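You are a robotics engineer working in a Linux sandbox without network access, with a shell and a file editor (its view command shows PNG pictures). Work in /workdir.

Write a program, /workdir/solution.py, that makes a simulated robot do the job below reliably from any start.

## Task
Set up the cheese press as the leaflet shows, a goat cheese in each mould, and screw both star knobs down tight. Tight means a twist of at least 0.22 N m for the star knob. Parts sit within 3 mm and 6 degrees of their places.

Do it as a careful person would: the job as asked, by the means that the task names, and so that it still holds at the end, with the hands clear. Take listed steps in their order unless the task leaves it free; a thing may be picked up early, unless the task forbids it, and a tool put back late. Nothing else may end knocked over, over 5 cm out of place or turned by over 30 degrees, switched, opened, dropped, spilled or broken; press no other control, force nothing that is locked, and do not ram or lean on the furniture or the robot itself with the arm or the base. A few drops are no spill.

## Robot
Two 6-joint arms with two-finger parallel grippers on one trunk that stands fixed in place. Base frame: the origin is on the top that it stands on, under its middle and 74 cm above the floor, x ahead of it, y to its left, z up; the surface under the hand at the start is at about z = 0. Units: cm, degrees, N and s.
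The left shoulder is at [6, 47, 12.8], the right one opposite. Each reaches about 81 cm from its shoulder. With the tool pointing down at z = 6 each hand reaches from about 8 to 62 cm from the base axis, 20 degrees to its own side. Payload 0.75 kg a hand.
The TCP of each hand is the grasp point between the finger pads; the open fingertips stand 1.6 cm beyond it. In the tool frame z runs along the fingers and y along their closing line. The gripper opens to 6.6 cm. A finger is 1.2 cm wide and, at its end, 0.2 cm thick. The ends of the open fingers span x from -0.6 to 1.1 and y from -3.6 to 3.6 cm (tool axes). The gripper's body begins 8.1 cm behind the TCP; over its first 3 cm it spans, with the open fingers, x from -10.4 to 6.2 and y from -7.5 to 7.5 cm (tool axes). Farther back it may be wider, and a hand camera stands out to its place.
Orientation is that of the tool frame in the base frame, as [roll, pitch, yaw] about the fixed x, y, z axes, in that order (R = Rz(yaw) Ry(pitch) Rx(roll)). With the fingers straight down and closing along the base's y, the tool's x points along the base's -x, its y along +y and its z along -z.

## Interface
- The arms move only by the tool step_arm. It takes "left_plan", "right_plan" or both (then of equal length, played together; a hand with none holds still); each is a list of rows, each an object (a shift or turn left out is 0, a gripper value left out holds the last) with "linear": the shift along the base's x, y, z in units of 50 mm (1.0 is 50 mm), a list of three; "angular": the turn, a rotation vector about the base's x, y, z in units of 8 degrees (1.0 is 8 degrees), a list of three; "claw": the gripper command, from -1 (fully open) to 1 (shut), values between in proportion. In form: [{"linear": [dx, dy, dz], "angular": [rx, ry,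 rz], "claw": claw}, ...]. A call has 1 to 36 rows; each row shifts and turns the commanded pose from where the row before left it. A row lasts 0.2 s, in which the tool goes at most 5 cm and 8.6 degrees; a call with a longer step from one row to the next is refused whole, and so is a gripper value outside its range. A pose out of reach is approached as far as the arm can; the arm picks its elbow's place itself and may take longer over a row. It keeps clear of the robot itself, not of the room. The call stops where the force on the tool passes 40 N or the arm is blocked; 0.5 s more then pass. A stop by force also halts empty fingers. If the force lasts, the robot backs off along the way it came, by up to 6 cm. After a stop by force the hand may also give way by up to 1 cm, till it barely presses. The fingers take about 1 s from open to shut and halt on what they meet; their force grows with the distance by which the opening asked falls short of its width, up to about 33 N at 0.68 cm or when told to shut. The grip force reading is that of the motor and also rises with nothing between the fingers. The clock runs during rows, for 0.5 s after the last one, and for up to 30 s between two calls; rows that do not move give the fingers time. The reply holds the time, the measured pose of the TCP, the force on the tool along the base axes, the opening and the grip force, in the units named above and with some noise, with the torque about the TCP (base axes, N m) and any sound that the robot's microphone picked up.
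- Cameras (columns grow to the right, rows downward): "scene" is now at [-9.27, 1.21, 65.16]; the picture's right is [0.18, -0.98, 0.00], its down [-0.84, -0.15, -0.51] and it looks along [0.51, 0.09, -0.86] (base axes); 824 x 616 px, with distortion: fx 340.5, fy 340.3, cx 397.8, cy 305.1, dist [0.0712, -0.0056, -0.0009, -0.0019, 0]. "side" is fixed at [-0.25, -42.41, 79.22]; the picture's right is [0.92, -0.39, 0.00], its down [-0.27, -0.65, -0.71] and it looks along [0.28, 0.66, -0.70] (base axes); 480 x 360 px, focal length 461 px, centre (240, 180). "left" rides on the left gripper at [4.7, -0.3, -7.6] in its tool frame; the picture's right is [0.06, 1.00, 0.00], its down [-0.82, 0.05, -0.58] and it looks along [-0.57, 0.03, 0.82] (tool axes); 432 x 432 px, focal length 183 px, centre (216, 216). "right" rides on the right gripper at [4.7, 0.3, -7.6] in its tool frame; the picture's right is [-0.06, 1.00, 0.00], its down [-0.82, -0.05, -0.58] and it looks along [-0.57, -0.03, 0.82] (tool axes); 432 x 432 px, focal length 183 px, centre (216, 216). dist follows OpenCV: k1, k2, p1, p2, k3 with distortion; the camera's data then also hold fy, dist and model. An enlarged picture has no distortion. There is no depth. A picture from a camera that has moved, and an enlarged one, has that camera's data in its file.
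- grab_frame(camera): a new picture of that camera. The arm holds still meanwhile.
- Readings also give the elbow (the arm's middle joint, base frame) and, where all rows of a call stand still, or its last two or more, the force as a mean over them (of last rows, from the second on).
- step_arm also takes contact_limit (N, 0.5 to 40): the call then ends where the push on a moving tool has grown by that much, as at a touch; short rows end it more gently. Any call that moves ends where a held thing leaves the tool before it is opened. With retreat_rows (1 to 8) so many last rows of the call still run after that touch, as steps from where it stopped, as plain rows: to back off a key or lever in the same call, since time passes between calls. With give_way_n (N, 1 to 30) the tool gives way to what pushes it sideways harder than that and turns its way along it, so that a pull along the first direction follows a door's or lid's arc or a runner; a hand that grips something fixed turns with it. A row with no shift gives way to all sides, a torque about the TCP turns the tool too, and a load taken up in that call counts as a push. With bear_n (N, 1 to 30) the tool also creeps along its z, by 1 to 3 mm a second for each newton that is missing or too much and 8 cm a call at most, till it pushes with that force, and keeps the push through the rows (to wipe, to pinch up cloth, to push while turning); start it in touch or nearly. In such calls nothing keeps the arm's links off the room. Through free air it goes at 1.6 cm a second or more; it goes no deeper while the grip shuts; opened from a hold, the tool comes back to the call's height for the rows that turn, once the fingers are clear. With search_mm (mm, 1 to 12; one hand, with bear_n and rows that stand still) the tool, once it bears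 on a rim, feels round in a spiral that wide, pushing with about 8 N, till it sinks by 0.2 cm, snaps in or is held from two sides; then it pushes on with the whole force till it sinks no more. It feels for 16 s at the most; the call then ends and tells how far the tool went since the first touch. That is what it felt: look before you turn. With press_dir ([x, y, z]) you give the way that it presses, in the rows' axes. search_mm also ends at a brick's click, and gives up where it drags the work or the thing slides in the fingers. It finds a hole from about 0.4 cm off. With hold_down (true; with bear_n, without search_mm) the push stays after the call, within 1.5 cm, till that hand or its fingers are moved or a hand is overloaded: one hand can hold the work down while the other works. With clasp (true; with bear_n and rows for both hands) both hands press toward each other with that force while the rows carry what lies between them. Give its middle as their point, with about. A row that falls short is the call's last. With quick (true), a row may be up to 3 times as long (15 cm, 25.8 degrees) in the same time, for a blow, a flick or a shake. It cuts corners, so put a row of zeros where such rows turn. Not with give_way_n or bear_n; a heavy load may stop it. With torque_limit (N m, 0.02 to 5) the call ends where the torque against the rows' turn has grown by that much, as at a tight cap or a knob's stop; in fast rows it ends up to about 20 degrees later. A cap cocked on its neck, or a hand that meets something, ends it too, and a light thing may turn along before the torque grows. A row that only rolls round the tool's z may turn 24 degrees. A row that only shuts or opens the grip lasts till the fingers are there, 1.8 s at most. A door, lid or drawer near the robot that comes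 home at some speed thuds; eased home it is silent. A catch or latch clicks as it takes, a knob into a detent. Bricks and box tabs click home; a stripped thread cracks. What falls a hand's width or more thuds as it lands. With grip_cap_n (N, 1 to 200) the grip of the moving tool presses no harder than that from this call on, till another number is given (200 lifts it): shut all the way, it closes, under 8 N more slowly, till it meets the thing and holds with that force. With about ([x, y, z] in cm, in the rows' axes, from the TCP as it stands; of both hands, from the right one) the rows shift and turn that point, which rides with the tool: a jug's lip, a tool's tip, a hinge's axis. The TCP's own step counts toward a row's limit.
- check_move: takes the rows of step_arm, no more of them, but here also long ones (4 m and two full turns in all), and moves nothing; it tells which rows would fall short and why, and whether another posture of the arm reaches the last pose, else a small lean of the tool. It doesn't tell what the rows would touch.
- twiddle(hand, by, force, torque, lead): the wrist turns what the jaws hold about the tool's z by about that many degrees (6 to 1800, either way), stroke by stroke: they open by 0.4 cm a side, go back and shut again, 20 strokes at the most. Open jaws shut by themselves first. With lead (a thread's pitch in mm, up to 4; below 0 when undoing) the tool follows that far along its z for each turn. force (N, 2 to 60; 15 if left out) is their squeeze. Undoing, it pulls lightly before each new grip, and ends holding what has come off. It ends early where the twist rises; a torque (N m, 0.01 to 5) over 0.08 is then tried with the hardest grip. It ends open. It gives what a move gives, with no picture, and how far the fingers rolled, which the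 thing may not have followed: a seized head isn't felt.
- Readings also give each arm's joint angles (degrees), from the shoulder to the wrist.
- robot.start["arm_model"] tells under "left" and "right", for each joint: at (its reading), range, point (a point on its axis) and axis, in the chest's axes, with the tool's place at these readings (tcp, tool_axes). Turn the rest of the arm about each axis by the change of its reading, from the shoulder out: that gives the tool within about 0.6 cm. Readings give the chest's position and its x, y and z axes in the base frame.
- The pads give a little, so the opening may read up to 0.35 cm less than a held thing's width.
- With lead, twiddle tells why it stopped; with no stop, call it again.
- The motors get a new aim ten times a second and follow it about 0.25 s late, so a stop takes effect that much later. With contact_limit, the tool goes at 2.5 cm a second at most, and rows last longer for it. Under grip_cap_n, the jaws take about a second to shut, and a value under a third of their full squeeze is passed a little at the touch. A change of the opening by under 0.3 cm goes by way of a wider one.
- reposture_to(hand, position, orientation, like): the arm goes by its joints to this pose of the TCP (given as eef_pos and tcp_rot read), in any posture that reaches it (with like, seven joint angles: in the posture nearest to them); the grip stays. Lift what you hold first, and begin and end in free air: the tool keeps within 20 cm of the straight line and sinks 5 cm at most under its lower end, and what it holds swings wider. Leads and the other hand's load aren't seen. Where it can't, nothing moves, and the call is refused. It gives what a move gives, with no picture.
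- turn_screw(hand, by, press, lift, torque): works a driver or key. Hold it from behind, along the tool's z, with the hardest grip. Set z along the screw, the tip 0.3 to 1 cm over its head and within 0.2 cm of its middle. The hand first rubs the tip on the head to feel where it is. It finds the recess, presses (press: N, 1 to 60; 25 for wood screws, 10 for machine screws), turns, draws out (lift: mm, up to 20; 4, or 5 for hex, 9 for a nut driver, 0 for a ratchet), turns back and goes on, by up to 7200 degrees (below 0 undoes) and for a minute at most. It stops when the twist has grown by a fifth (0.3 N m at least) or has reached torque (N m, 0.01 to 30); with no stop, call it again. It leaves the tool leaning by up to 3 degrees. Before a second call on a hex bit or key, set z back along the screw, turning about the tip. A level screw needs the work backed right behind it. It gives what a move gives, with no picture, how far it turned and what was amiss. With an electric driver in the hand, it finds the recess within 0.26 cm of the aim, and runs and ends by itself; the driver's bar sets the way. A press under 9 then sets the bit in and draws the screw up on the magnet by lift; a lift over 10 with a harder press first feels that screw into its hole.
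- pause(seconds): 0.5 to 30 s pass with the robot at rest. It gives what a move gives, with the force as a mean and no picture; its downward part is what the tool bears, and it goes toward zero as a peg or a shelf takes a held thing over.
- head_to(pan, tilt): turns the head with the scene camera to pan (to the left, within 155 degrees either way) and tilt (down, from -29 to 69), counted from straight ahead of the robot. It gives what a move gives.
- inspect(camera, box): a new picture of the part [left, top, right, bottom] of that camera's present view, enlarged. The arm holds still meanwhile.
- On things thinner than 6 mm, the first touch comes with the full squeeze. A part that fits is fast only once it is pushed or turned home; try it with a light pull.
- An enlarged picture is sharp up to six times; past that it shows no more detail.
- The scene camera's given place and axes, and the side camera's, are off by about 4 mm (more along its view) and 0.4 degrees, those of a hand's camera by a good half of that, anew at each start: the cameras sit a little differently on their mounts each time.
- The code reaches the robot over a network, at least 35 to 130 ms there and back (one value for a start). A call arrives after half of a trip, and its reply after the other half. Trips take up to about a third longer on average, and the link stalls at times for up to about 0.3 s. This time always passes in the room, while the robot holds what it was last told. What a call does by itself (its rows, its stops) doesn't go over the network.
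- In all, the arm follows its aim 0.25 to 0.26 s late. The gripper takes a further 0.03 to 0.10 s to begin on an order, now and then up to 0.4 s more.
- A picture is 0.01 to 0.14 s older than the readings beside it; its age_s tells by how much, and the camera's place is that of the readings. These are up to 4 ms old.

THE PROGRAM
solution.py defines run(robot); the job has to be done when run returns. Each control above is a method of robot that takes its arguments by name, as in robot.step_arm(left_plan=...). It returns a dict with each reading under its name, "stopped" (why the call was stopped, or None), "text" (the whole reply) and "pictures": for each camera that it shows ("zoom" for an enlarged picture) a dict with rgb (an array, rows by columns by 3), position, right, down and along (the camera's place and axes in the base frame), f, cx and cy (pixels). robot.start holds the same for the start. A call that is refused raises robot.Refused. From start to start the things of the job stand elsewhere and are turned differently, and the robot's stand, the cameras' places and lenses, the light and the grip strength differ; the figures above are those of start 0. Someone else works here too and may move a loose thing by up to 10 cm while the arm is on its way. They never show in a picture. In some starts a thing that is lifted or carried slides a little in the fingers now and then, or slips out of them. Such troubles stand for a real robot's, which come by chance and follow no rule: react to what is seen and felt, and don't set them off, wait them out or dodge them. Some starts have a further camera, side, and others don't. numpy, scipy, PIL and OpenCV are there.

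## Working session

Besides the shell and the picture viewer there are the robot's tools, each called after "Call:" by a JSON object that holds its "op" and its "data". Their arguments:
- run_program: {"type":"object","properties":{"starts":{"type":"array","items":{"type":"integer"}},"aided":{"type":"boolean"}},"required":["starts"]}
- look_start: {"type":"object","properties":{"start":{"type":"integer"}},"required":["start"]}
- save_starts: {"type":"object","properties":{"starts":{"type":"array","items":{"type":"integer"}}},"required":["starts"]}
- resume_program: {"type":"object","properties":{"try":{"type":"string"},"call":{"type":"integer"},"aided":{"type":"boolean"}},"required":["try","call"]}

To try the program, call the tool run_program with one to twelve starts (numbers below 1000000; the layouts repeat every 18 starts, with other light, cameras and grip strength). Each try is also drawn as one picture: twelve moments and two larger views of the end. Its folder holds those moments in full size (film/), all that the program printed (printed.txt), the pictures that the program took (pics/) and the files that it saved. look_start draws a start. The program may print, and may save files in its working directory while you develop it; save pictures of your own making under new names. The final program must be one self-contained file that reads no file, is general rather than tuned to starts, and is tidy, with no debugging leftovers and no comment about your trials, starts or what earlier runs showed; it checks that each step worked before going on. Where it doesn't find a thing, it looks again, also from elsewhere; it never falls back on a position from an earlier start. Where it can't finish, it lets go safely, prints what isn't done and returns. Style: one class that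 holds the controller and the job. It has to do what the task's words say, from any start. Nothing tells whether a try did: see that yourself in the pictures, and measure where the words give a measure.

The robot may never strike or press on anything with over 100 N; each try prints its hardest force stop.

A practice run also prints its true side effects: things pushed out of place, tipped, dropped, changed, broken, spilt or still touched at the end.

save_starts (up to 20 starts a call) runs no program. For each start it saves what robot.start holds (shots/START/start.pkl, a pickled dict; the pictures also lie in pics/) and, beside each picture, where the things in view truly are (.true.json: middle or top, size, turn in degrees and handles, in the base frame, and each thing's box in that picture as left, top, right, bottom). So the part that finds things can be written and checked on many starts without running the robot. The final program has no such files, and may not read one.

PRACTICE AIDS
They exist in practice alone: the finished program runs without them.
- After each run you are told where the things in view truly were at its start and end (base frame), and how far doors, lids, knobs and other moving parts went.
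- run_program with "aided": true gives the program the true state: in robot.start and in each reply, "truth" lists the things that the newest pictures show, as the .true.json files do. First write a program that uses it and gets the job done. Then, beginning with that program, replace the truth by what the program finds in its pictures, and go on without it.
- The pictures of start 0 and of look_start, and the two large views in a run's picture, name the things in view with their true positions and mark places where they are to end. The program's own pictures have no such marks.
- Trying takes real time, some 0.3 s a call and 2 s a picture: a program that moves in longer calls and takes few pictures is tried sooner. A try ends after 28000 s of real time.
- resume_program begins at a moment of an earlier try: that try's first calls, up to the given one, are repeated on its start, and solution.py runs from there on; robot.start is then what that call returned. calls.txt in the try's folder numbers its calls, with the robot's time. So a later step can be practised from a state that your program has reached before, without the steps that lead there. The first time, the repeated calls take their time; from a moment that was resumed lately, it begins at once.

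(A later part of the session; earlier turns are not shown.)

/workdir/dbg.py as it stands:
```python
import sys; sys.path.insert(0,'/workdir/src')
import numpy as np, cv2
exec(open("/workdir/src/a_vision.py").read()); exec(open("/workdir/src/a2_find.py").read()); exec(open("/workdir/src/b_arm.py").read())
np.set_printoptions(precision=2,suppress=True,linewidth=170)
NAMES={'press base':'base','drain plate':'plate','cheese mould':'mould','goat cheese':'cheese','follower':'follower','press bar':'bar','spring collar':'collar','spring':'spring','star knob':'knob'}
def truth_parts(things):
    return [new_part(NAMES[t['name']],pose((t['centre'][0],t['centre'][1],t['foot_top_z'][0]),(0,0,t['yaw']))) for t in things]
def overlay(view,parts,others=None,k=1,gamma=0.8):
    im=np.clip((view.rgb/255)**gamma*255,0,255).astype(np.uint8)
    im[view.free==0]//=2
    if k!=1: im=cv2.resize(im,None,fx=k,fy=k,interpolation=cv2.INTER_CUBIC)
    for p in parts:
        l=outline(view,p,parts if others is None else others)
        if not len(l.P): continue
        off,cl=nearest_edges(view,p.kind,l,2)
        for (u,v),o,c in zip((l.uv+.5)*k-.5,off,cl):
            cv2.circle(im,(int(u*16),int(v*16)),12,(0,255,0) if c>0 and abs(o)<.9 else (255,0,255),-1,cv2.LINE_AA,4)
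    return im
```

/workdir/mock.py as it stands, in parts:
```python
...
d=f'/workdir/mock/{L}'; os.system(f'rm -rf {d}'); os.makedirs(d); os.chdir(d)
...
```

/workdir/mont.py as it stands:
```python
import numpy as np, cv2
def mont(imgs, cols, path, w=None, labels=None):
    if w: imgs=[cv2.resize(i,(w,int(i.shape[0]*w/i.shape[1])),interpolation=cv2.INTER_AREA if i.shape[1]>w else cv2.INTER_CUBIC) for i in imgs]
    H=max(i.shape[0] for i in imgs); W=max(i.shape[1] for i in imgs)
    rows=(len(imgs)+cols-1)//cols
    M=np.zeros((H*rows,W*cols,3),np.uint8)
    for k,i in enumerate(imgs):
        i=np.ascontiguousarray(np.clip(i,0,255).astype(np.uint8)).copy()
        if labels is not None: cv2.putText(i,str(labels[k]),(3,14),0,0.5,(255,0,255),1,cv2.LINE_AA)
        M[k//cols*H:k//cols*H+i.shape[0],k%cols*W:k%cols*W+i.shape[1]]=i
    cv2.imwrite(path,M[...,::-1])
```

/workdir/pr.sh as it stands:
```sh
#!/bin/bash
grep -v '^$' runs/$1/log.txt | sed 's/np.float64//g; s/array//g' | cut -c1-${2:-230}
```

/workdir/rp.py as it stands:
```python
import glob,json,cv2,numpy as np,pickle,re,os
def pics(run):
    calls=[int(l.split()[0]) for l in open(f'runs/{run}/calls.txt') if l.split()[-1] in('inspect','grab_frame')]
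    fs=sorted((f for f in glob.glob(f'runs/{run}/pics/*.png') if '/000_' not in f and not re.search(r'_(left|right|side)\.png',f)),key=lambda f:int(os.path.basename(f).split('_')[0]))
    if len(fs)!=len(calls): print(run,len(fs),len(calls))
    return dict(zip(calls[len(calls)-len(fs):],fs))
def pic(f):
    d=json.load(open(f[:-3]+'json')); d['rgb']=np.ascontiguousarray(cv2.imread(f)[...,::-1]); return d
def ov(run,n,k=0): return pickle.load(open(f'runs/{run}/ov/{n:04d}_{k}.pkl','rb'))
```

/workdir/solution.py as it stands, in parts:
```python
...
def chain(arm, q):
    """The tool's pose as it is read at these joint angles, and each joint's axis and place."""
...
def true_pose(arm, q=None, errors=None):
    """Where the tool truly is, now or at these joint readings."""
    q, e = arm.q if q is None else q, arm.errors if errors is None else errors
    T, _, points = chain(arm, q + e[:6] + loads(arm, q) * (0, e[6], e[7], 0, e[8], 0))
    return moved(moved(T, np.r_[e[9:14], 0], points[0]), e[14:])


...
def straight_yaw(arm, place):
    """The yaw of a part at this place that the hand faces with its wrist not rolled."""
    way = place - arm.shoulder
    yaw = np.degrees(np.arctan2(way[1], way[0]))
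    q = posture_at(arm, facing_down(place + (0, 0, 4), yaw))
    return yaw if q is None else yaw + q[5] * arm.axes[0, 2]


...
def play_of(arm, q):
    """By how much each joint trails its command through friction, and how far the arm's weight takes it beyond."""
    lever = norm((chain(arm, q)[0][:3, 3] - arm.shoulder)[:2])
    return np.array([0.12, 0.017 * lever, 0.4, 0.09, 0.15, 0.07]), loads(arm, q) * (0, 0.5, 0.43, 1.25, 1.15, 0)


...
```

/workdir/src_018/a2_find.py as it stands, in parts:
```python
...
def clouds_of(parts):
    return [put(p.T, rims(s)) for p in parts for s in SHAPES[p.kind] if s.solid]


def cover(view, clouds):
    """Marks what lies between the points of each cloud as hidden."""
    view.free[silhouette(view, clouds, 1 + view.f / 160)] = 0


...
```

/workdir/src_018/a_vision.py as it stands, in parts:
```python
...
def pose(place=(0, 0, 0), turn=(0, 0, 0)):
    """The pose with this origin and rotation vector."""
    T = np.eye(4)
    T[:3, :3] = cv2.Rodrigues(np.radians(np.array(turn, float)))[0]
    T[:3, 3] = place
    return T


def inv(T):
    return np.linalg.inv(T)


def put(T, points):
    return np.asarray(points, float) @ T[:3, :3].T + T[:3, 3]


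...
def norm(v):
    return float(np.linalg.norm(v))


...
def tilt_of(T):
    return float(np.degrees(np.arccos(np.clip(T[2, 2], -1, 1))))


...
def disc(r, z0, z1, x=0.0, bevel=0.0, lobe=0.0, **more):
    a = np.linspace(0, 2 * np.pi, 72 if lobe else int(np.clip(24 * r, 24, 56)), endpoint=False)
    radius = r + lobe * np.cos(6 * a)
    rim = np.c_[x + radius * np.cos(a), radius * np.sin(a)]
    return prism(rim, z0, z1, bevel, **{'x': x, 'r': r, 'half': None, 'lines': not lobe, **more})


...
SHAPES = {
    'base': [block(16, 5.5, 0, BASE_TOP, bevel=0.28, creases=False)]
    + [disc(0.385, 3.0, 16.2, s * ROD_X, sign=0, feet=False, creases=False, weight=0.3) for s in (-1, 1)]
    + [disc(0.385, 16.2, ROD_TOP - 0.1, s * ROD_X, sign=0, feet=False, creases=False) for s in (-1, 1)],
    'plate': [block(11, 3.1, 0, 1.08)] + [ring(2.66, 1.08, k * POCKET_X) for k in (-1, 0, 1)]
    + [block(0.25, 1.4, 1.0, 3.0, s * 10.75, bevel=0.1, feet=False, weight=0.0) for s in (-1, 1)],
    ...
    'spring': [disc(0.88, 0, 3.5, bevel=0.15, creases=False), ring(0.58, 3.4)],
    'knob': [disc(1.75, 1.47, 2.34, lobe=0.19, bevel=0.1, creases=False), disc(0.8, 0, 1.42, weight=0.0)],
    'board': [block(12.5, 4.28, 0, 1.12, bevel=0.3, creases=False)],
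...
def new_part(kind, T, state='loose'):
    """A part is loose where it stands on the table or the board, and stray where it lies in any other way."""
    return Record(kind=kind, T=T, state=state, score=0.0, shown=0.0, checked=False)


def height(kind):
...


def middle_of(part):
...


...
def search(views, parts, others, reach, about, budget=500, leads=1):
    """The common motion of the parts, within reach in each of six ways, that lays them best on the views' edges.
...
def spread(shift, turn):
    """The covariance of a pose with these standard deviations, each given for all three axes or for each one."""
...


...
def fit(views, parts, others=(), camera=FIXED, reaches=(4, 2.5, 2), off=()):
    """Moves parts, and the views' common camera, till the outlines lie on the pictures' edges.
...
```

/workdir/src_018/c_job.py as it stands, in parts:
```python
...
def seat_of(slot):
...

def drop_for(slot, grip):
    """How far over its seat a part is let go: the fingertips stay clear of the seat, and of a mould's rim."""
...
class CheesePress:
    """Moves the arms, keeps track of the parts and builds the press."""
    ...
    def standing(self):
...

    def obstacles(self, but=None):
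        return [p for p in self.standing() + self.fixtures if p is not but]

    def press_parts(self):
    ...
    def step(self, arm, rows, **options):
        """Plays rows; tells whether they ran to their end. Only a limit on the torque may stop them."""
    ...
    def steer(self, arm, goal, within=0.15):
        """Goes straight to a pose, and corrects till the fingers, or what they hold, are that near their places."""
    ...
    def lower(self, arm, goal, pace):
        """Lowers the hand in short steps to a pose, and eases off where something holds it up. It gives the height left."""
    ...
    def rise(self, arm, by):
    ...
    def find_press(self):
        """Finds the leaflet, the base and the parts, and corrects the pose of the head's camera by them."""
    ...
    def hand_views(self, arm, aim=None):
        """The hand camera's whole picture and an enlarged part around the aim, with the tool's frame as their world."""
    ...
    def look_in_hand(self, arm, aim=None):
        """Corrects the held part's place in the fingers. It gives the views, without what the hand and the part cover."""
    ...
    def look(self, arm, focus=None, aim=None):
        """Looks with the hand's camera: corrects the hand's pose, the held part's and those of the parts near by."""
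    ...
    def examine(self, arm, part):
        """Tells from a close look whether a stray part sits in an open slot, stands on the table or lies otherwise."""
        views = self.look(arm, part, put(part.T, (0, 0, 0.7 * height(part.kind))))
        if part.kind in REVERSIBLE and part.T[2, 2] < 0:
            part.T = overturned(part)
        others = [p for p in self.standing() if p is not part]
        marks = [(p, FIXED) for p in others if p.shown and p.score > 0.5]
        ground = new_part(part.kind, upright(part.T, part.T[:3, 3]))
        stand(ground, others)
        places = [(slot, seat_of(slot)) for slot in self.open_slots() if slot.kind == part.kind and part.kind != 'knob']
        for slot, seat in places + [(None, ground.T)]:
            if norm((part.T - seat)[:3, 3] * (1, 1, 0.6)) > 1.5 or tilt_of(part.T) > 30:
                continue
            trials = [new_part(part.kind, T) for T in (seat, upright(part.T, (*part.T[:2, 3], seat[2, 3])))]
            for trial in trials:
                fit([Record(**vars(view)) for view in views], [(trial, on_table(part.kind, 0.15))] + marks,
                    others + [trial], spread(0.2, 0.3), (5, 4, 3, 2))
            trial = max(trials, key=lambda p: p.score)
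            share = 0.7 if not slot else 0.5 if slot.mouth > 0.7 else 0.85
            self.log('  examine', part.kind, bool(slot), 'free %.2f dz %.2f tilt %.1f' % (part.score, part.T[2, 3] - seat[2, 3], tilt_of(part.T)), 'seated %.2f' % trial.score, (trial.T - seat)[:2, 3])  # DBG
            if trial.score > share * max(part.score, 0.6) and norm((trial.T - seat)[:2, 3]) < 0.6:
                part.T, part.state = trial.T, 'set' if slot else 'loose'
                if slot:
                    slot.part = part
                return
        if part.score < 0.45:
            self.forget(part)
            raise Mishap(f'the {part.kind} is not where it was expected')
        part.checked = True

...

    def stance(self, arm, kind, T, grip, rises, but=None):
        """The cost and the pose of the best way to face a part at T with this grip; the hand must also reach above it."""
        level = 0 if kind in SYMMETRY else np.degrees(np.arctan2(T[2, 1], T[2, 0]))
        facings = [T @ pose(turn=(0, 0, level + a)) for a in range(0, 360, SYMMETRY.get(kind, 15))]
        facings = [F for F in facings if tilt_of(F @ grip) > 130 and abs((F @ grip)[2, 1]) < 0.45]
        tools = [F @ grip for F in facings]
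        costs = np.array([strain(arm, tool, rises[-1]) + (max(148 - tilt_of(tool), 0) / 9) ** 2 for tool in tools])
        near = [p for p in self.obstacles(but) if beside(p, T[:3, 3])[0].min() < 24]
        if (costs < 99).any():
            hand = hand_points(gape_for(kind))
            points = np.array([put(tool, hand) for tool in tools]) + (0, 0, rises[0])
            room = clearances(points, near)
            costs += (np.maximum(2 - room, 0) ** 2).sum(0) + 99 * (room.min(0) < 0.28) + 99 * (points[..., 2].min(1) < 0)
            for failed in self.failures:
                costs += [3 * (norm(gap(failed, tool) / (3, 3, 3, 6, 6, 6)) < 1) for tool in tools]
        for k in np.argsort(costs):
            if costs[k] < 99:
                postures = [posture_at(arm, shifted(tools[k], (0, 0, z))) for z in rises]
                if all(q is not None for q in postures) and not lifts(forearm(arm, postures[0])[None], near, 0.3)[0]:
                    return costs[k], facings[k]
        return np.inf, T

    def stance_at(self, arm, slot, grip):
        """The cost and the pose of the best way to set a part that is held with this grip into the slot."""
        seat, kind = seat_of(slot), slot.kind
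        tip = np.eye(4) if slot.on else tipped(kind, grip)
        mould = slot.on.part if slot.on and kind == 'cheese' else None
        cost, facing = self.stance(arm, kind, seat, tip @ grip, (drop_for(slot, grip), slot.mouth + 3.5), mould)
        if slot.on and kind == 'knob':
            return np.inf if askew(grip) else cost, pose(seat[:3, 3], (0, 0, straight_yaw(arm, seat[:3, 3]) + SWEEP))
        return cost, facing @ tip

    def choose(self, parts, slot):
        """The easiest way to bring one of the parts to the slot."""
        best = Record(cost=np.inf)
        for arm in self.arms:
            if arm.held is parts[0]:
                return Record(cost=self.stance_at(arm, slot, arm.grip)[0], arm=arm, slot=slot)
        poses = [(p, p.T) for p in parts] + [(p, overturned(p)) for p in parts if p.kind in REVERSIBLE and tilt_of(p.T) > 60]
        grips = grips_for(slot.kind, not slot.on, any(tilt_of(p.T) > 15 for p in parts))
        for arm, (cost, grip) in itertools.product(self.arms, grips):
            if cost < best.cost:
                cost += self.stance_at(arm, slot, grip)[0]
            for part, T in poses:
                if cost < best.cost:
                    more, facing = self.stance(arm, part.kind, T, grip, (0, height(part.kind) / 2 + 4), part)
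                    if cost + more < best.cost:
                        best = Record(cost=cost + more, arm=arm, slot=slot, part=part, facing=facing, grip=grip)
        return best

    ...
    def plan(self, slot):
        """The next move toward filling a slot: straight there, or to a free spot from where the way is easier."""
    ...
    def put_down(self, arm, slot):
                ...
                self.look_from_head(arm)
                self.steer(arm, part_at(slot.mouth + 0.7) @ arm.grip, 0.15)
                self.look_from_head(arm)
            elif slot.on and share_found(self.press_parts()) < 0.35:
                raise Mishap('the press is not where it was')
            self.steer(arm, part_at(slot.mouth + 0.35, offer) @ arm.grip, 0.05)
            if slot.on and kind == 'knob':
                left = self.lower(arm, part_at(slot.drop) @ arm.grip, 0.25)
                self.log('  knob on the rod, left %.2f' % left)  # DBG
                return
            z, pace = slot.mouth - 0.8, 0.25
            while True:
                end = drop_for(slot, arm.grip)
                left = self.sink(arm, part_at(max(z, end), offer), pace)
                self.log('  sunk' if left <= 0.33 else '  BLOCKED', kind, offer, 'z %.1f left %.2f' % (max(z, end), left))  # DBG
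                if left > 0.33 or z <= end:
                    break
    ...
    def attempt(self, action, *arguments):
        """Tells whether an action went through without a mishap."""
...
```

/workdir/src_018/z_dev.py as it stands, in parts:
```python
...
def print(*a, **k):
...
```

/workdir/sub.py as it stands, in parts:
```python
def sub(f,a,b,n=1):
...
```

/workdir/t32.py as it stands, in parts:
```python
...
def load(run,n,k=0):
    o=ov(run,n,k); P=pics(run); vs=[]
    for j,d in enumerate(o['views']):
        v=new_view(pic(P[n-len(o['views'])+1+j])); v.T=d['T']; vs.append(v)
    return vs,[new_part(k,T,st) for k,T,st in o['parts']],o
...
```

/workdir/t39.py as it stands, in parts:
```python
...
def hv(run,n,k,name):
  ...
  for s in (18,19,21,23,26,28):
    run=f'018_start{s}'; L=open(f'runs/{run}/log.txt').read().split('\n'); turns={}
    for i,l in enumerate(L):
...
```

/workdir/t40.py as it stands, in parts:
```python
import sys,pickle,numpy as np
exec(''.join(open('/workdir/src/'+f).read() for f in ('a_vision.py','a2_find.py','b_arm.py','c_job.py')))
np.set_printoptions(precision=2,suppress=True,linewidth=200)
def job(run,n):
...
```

```bash
cd /workdir && cat > t41.py <<'E'
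from t39 import *
SHAPES['knob']=[disc(1.75, 1.35, 2.22, lobe=0.19, bevel=0.1, creases=False), disc(0.8, 0, 1.3, weight=0.0)]
for s in (18,19,21,22,23,24,26,27,28,32):
    run=f'018_start{s}'; L=open(f'runs/{run}/log.txt').read().split('\n')
    for i,l in enumerate(L):
        if 'knob on the rod' in l:
            roll=L[i+1]; name=roll.split()[3]; dz=[float(x) for x in re.search(r'\[(.*?)\]',roll).group(1).split()]
            lk=[m for m in L[:i] if ' look ' in m][-1]; n=int(lk.split()[0])
            low=[m for m in L[:i] if ' lower ' in m][-1]; low=np.array([float(x) for x in re.search(r'\[(.*?)\]',low).group(1).split()])
            vs,ps,a=hv(run,n,1,name); base=[p for p in ps if p.kind=='base'][0]
            eye=vs[0].T[:3,3]
            rod=min(put(base.T,[(k*13.5,0,0) for k in(-1,1)]),key=lambda r:norm((r-eye)[:2]))
            top=max([p for p in ps if p.kind=='collar' and norm((p.T[:3,3]-rod)[:2])<1],key=lambda p:p.T[2,3])
            tool=vs[0].T@inv(a['mount']); R=tool[:3,:3]
            held=new_part('knob',tool@inv(a['grip']))
            for v in vs: cover(v,clouds_of([held]))
            stored=top.T[:3,3]-rod
            # collar alone, in the camera as fitted
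            c=new_part('collar',top.T); fit(vs[1:],[(c,spread((.3,.3,0),0))],[p for p in ps if p is not top]+[c],reaches=(6,4,3,2))
            c2=new_part('collar',top.T); fit(vs[1:],[(c2,spread(.3,0))],[p for p in ps if p is not top]+[c2],reaches=(6,4,3,2))
            f=lambda d:(R.T@np.r_[d[:2],0])[:2]
            print(s,name[0],'OK ' if dz[2]<-.06 else 'NO ','stored',f(stored),'seen',f(c.T[:3,3]-rod),'%.2f'%c.score,'free',f(c2.T[:3,3]-rod),'%.2f'%(c2.T[2,3]-top.T[2,3]),'ctl',f(low),'ecc',inv(a['grip'])[:3,3],'tilt %.1f'%(180-tilt_of(a['grip'])),'wander',f(np.array(dz)))
E
python3 t41.py
```

```text
18 r OK  stored [-0.01  0.03] seen [0.08 0.01] 0.64 free [0.07 0.01] 0.21 ctl [0.01 0.03] ecc [ 0.15 -0.01  2.56] tilt 0.5 wander [0.02 0.04]Traceback (most recent call last):
  File "/workdir/t41.py", line 10, in <module>
    vs,ps,a=hv(run,n,1,name); base=[p for p in ps if p.kind=='base'][0]
            ~~^^^^^^^^^^^^^^
  File "/workdir/t39.py", line 4, in hv
    vs,ps,o=load(run,n,k); a=[a for a in o['arms'] if a['name']==name][0]
            ~~~~^^^^^^^^^
  File "/workdir/t32.py", line 7, in load
    o=ov(run,n,k); P=pics(run); vs=[]
  File "/workdir/rp.py", line 9, in ov
    def ov(run,n,k=0): return pickle.load(open(f'runs/{run}/ov/{n:04d}_{k}.pkl','rb'))
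                                          ~~~~^^^^^^^^^^^^^^^^^^^^^^^^^^^^^^^^^^^^^^^
FileNotFoundError: [Errno 2] No such file or directory: 'runs/018_start18/ov/0949_1.pkl'
```

```bash
cd /workdir && ls runs/018_start18/ov | sed -n '/094/p'; sed -i 's/vs,ps,a=hv(run,n,1,name)/vs,ps,a=hv(run,n,1 if os.path.exists(f"runs\/{run}\/ov\/{n:04d}_1.pkl") else 0,name)/' t41.py; ./pr.sh 018_start18 170 | grep -E '^ *94[0-9] '; python3 t41.py
```

```text
0942_0.jpg
0942_0.pkl
0944_0.jpg
0944_0.pkl
0945_0.jpg
0945_0.pkl
0948_0.jpg
0948_0.pkl
0949_0.jpg
0949_0.pkl
 942  918     in hand [ 0.11  0.01 -0.12  0.01 -0.17  0.05] 0.99 76
 944  924     in hand [-0.01 -0.    0.06  0.04  1.05 -0.09] 0.57 37
 945  925    look left [-0.08  0.06 -0.09 -0.41 -0.07 -0.31] [0.82] col:0.91 col:0.96 mou:0.87 bar:0.67 pla:0.94 bas:0.90
 946  926     steer 1 miss 0.11
 948  926     in hand [ 0.02 -0.02  0.    0.08  0.41 -0.25] 0.57 75
 949  927    look left [-0.02  0.1  -0.06 -0.31 -0.03  0.05] [0.81] col:0.73 col:0.98 mou:1.00 boa:1.00 bar:0.51 pla:0.78 bas:0.82
18 r OK  stored [-0.01  0.03] seen [0.08 0.01] 0.64 free [0.07 0.01] 0.21 ctl [0.01 0.03] ecc [ 0.15 -0.01  2.56] tilt 0.5 wander [0.02 0.04]Traceback (most recent call last):
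  File "/workdir/t41.py", line 10, in <module>
    vs,ps,a=hv(run,n,1 if os.path.exists(f"runs/{run}/ov/{n:04d}_1.pkl") else 0,name); base=[p for p in ps if p.kind=='base'][0]
            ~~^^^^^^^^^^^^^^^^^^^^^^^^^^^^^^^^^^^^^^^^^^^^^^^^^^^^^^^^^^^^^^^^^^^^^^^
  File "/workdir/t39.py", line 4, in hv
    vs,ps,o=load(run,n,k); a=[a for a in o['arms'] if a['name']==name][0]
            ~~~~^^^^^^^^^
  File "/workdir/t32.py", line 9, in load
    v=new_view(pic(P[n-len(o['views'])+1+j])); v.T=d['T']; vs.append(v)
                   ~^^^^^^^^^^^^^^^^^^^^^^^
KeyError: 949
```

```bash
cd /workdir && python3 - <<'E'
s=open('t32.py').read()
s=s.replace("    for j,d in enumerate(o['views']):\n","    while n not in P: n-=1\n    for j,d in enumerate(o['views']):\n")
open('t32.py','w').write(s)
E
python3 t41.py
```

```text
18 r OK  stored [-0.01  0.03] seen [0.08 0.01] 0.64 free [0.07 0.01] 0.21 ctl [0.01 0.03] ecc [ 0.15 -0.01  2.56] tilt 0.5 wander [0.02 0.04]
18 l OK  stored [-0.08  0.01] seen [-0.04  0.01] 0.72 free [-0.05  0.01] -0.04 ctl [0.08 0.  ] ecc [ 0.1  -0.01  2.42] tilt 1.3 wander [-0.01  0.05]
19 r OK  stored [-0.1  -0.05] seen [-0.09 -0.05] 0.72 free [-0.09 -0.05] 0.03 ctl [-0.1  -0.02] ecc [ 0.11 -0.05  2.7 ] tilt 0.9 wander [-0.15  0.12]
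19 l OK  stored [-0.04 -0.02] seen [-0.04 -0.03] 0.75 free [-0.03 -0.03] 0.06 ctl [0.04 0.01] ecc [0.15 0.01 2.23] tilt 0.2 wander [-0.05  0.13]
21 r OK  stored [ 0.   -0.06] seen [ 0.   -0.06] 0.81 free [ 0.01 -0.06] 0.03 ctl [0.06 0.07] ecc [ 0.08 -0.01  2.37] tilt 0.4 wander [-0.01 -0.03]
21 l OK  stored [-0.06 -0.01] seen [-0.06 -0.02] 0.92 free [-0.01 -0.03] 0.24 ctl [-0.01 -0.15] ecc [ 0.01 -0.    2.26] tilt 0.2 wander [0.12 0.15]
22 r NO  stored [-0.1   0.07] seen [-0.09  0.07] 0.64 free [-0.07  0.07] 0.08 ctl [-0.09 -0.  ] ecc [ 0.03 -0.02  2.68] tilt 0.1 wander [-0.01 -0.17]
23 r OK  stored [-0.13 -0.03] seen [-0.12 -0.04] 0.74 free [-0.11 -0.04] 0.10 ctl [-0.03 -0.02] ecc [ 0.2  -0.01  2.75] tilt 0.3 wander [0.02 0.05]
23 l OK  stored [-0.09 -0.02] seen [-0.09 -0.02] 0.72 free [-0.07 -0.02] 0.06 ctl [-0.01  0.03] ecc [0.08 0.01 2.09] tilt 0.0 wander [-0.02  0.02]
24 r NO  stored [-0.18  0.05] seen [-0.19  0.05] 0.65 free [-0.18  0.05] 0.05 ctl [0.04 0.06] ecc [ 0.3  -0.02  2.55] tilt 0.8 wander [ 0.01 -0.33]
26 r OK  stored [-0.07 -0.02] seen [-0.06 -0.02] 0.74 free [-0.03 -0.02] 0.14 ctl [ 0.05 -0.04] ecc [-0.05 -0.02  2.42] tilt 0.4 wander [-0.05 -0.05]
26 l OK  stored [-0.09  0.04] seen [-0.08  0.04] 0.73 free [-0.07  0.04] 0.04 ctl [0.02 0.02] ecc [-0.   -0.01  2.19] tilt 0.3 wander [-0.03 -0.04]
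27 r NO  stored [-0.   -0.03] seen [-0.   -0.03] 0.54 free [ 0.01 -0.03] 0.05 ctl [ 0.01 -0.06] ecc [ 0.22 -0.02  2.48] tilt 0.4 wander [-0.32 -0.07]
27 r NO  stored [-0.03 -0.01] seen [-0.03 -0.01] 0.60 free [ 0.   -0.01] 0.12 ctl [-0.07 -0.05] ecc [-0.01 -0.02  2.44] tilt 0.2 wander [-0.25  0.15]
27 r NO  stored [-0.05 -0.04] seen [-0.05 -0.04] 0.54 free [-0.02 -0.04] 0.14 ctl [0.01 0.03] ecc [ 0.17 -0.02  2.2 ] tilt 0.5 wander [-0.11 -0.01]
28 r OK  stored [-0.11  0.03] seen [-0.1   0.03] 0.70 free [-0.1   0.03] 0.01 ctl [-0.02  0.01] ecc [ 0.02 -0.02  2.25] tilt 0.5 wander [-0.01 -0.04]
28 l OK  stored [-0.13 -0.04] seen [-0.14 -0.05] 0.58 free [-0.14 -0.06] 0.35 ctl [ 0.02 -0.03] ecc [0.19 0.02 2.33] tilt 0.3 wander [0.02 0.06]
32 r NO  stored [-0.1   0.03] seen [-0.1   0.03] 0.65 free [-0.07  0.04] 0.13 ctl [-0.05 -0.05] ecc [-0.12 -0.01  2.61] tilt 0.6 wander [0.03 0.21]
```

```bash
cd /workdir && python3 - <<'E'
from sub import *
sub('a_vision.py',"disc(1.75, 1.47, 2.34, lobe=0.19, bevel=0.1, creases=False), disc(0.8, 0, 1.42, weight=0.0)","disc(1.75, 1.35, 2.22, lobe=0.19, bevel=0.1, creases=False), disc(0.8, 0, 1.3, weight=0.0)")
sub('c_job.py','''    def obstacles(self, but=None):
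        return [p for p in self.standing() + self.fixtures if p is not but]
''','''    def obstacles(self, but=()):
        return [p for p in self.standing() + self.fixtures if all(p is not other for other in but)]
''')
sub('c_job.py',"def stance(self, arm, kind, T, grip, rises, but=None):","def stance(self, arm, kind, T, grip, rises, but):")
sub('c_job.py','''        mould = slot.on.part if slot.on and kind == 'cheese' else None
        cost, facing = self.stance(arm, kind, seat, tip @ grip, (drop_for(slot, grip), slot.mouth + 3.5), mould)
''','''        but = [p for p in self.parts if p.kind == kind and p.state == 'stray' and not arm.held]
        but += [slot.on.part] if slot.on and kind == 'cheese' else []
        cost, facing = self.stance(arm, kind, seat, tip @ grip, (drop_for(slot, grip), slot.mouth + 3.5), but)
''')
sub('c_job.py',"(0, height(part.kind) / 2 + 4), part)","(0, height(part.kind) / 2 + 4), [part])")
E
cat > exp1.py <<'E'


def experiment(self):
    self.slots = [self.slots[0]] + self.slots[-2:]
    self.find_press()
    right = min(self.slots[1:], key=lambda s: seat_of(s)[1, 3]); left = max(self.slots[1:], key=lambda s: seat_of(s)[1, 3])
    self.slots = [self.slots[0], right]
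    fine = True
    for _ in range(7):
        fine = self.attempt(self.advance, not fine)


def trials(self, arm, slot):
    import random
    seat = seat_of(slot)
    def foot():
        return (true_pose(arm) @ inv(arm.grip))[:3, 3] - seat[:3, 3]
    def rollby(by):
        axis = chain(arm, arm.q + arm.lead - play_of(arm, arm.q)[1])[1][5]
        by = -np.sign(axis[2]) * by
        n = int(abs(by) / 15) + 1
        return self.step(arm, [{'angular': (axis * by / n / 8).tolist()}] * n, torque_limit=0.3)
    offers = [(0, 0)] + [(r * np.cos(a), r * np.sin(a)) for r, a0, n in ((0.15, 0, 4), (0.3, 0, 8), (0.45, 0, 4)) for a in a0 + np.arange(n) * 2 * np.pi / n] + [(0, 0)]
    self.rise(arm, 1)
    yaw = straight_yaw(arm, seat[:3, 3]) + 120
    for k, offer in enumerate(offers):
        def at(z):
            return pose(seat[:3, 3] + (0, 0, z), (0, 0, yaw)) @ pose((-offer[0], offer[1], 0))
        if k % 6 == 0:
            self.steer(arm, at(3.3) @ arm.grip, 0.12)
            self.look(arm, aim=put(seat, (0, 0, 1.5)))
            seat = seat_of(slot)
        self.steer(arm, at(0.45) @ arm.grip, 0.05)
        R = true_pose(arm)[:3, :3]
        f = lambda d: np.r_[(R.T @ np.r_[d[:2], 0])[:2], d[2]]
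        self.lower(arm, at(-1.0) @ arm.grip, 0.2)
        p0 = foot()
        self.hand_views(arm, put(seat, (0, 0, 0)))
        ds = []
        for by in (40, 160):
            free = rollby(by)
            ds.append(f(foot() - p0))
        p1 = foot()
        self.rise(arm, 0.3)
        up = foot()[2] - p1[2]
        force = self.robot.last[arm.name + '_contact_force']
        self.rise(arm, -0.2) if up < 0.12 else None
        rollby(-200 - 40 * (up < 0.12))
        p2 = foot()
        self.rise(arm, 0.8)
        self.log('TRIAL', arm.name, np.array(offer), 'at', f(p0), 'moved', *ds, free, 'pull %.2f' % up, force[2], 'back %.2f' % (p2[2] - p0[2]), 'off %.2f' % (foot()[2] - p2[2]))
        self.look_in_hand(arm, middle_of(arm.held))
    raise SystemExit


CheesePress.work, CheesePress.start_thread = experiment, trials
E
python3 build.py && cat exp1.py >> solution.py && python3 t40.py >/dev/null 2>&1; python3 - <<'E'
import sys; sys.argv=['x']
exec(open('/workdir/t40.py').read().split("def why")[0])
j=job('018_start29',58); j.plan(j.slots[1])
E
grep -n "def run\|import solution\|exec\|work()" mock.py | head
```

```text
plan plate stray left cost 0.5 [21.52  3.35] yaw -95 [ 0.17  0.   -0.98] 
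6:exec(compile(open('/workdir/solution.py').read(),'solution.py','exec'))
```

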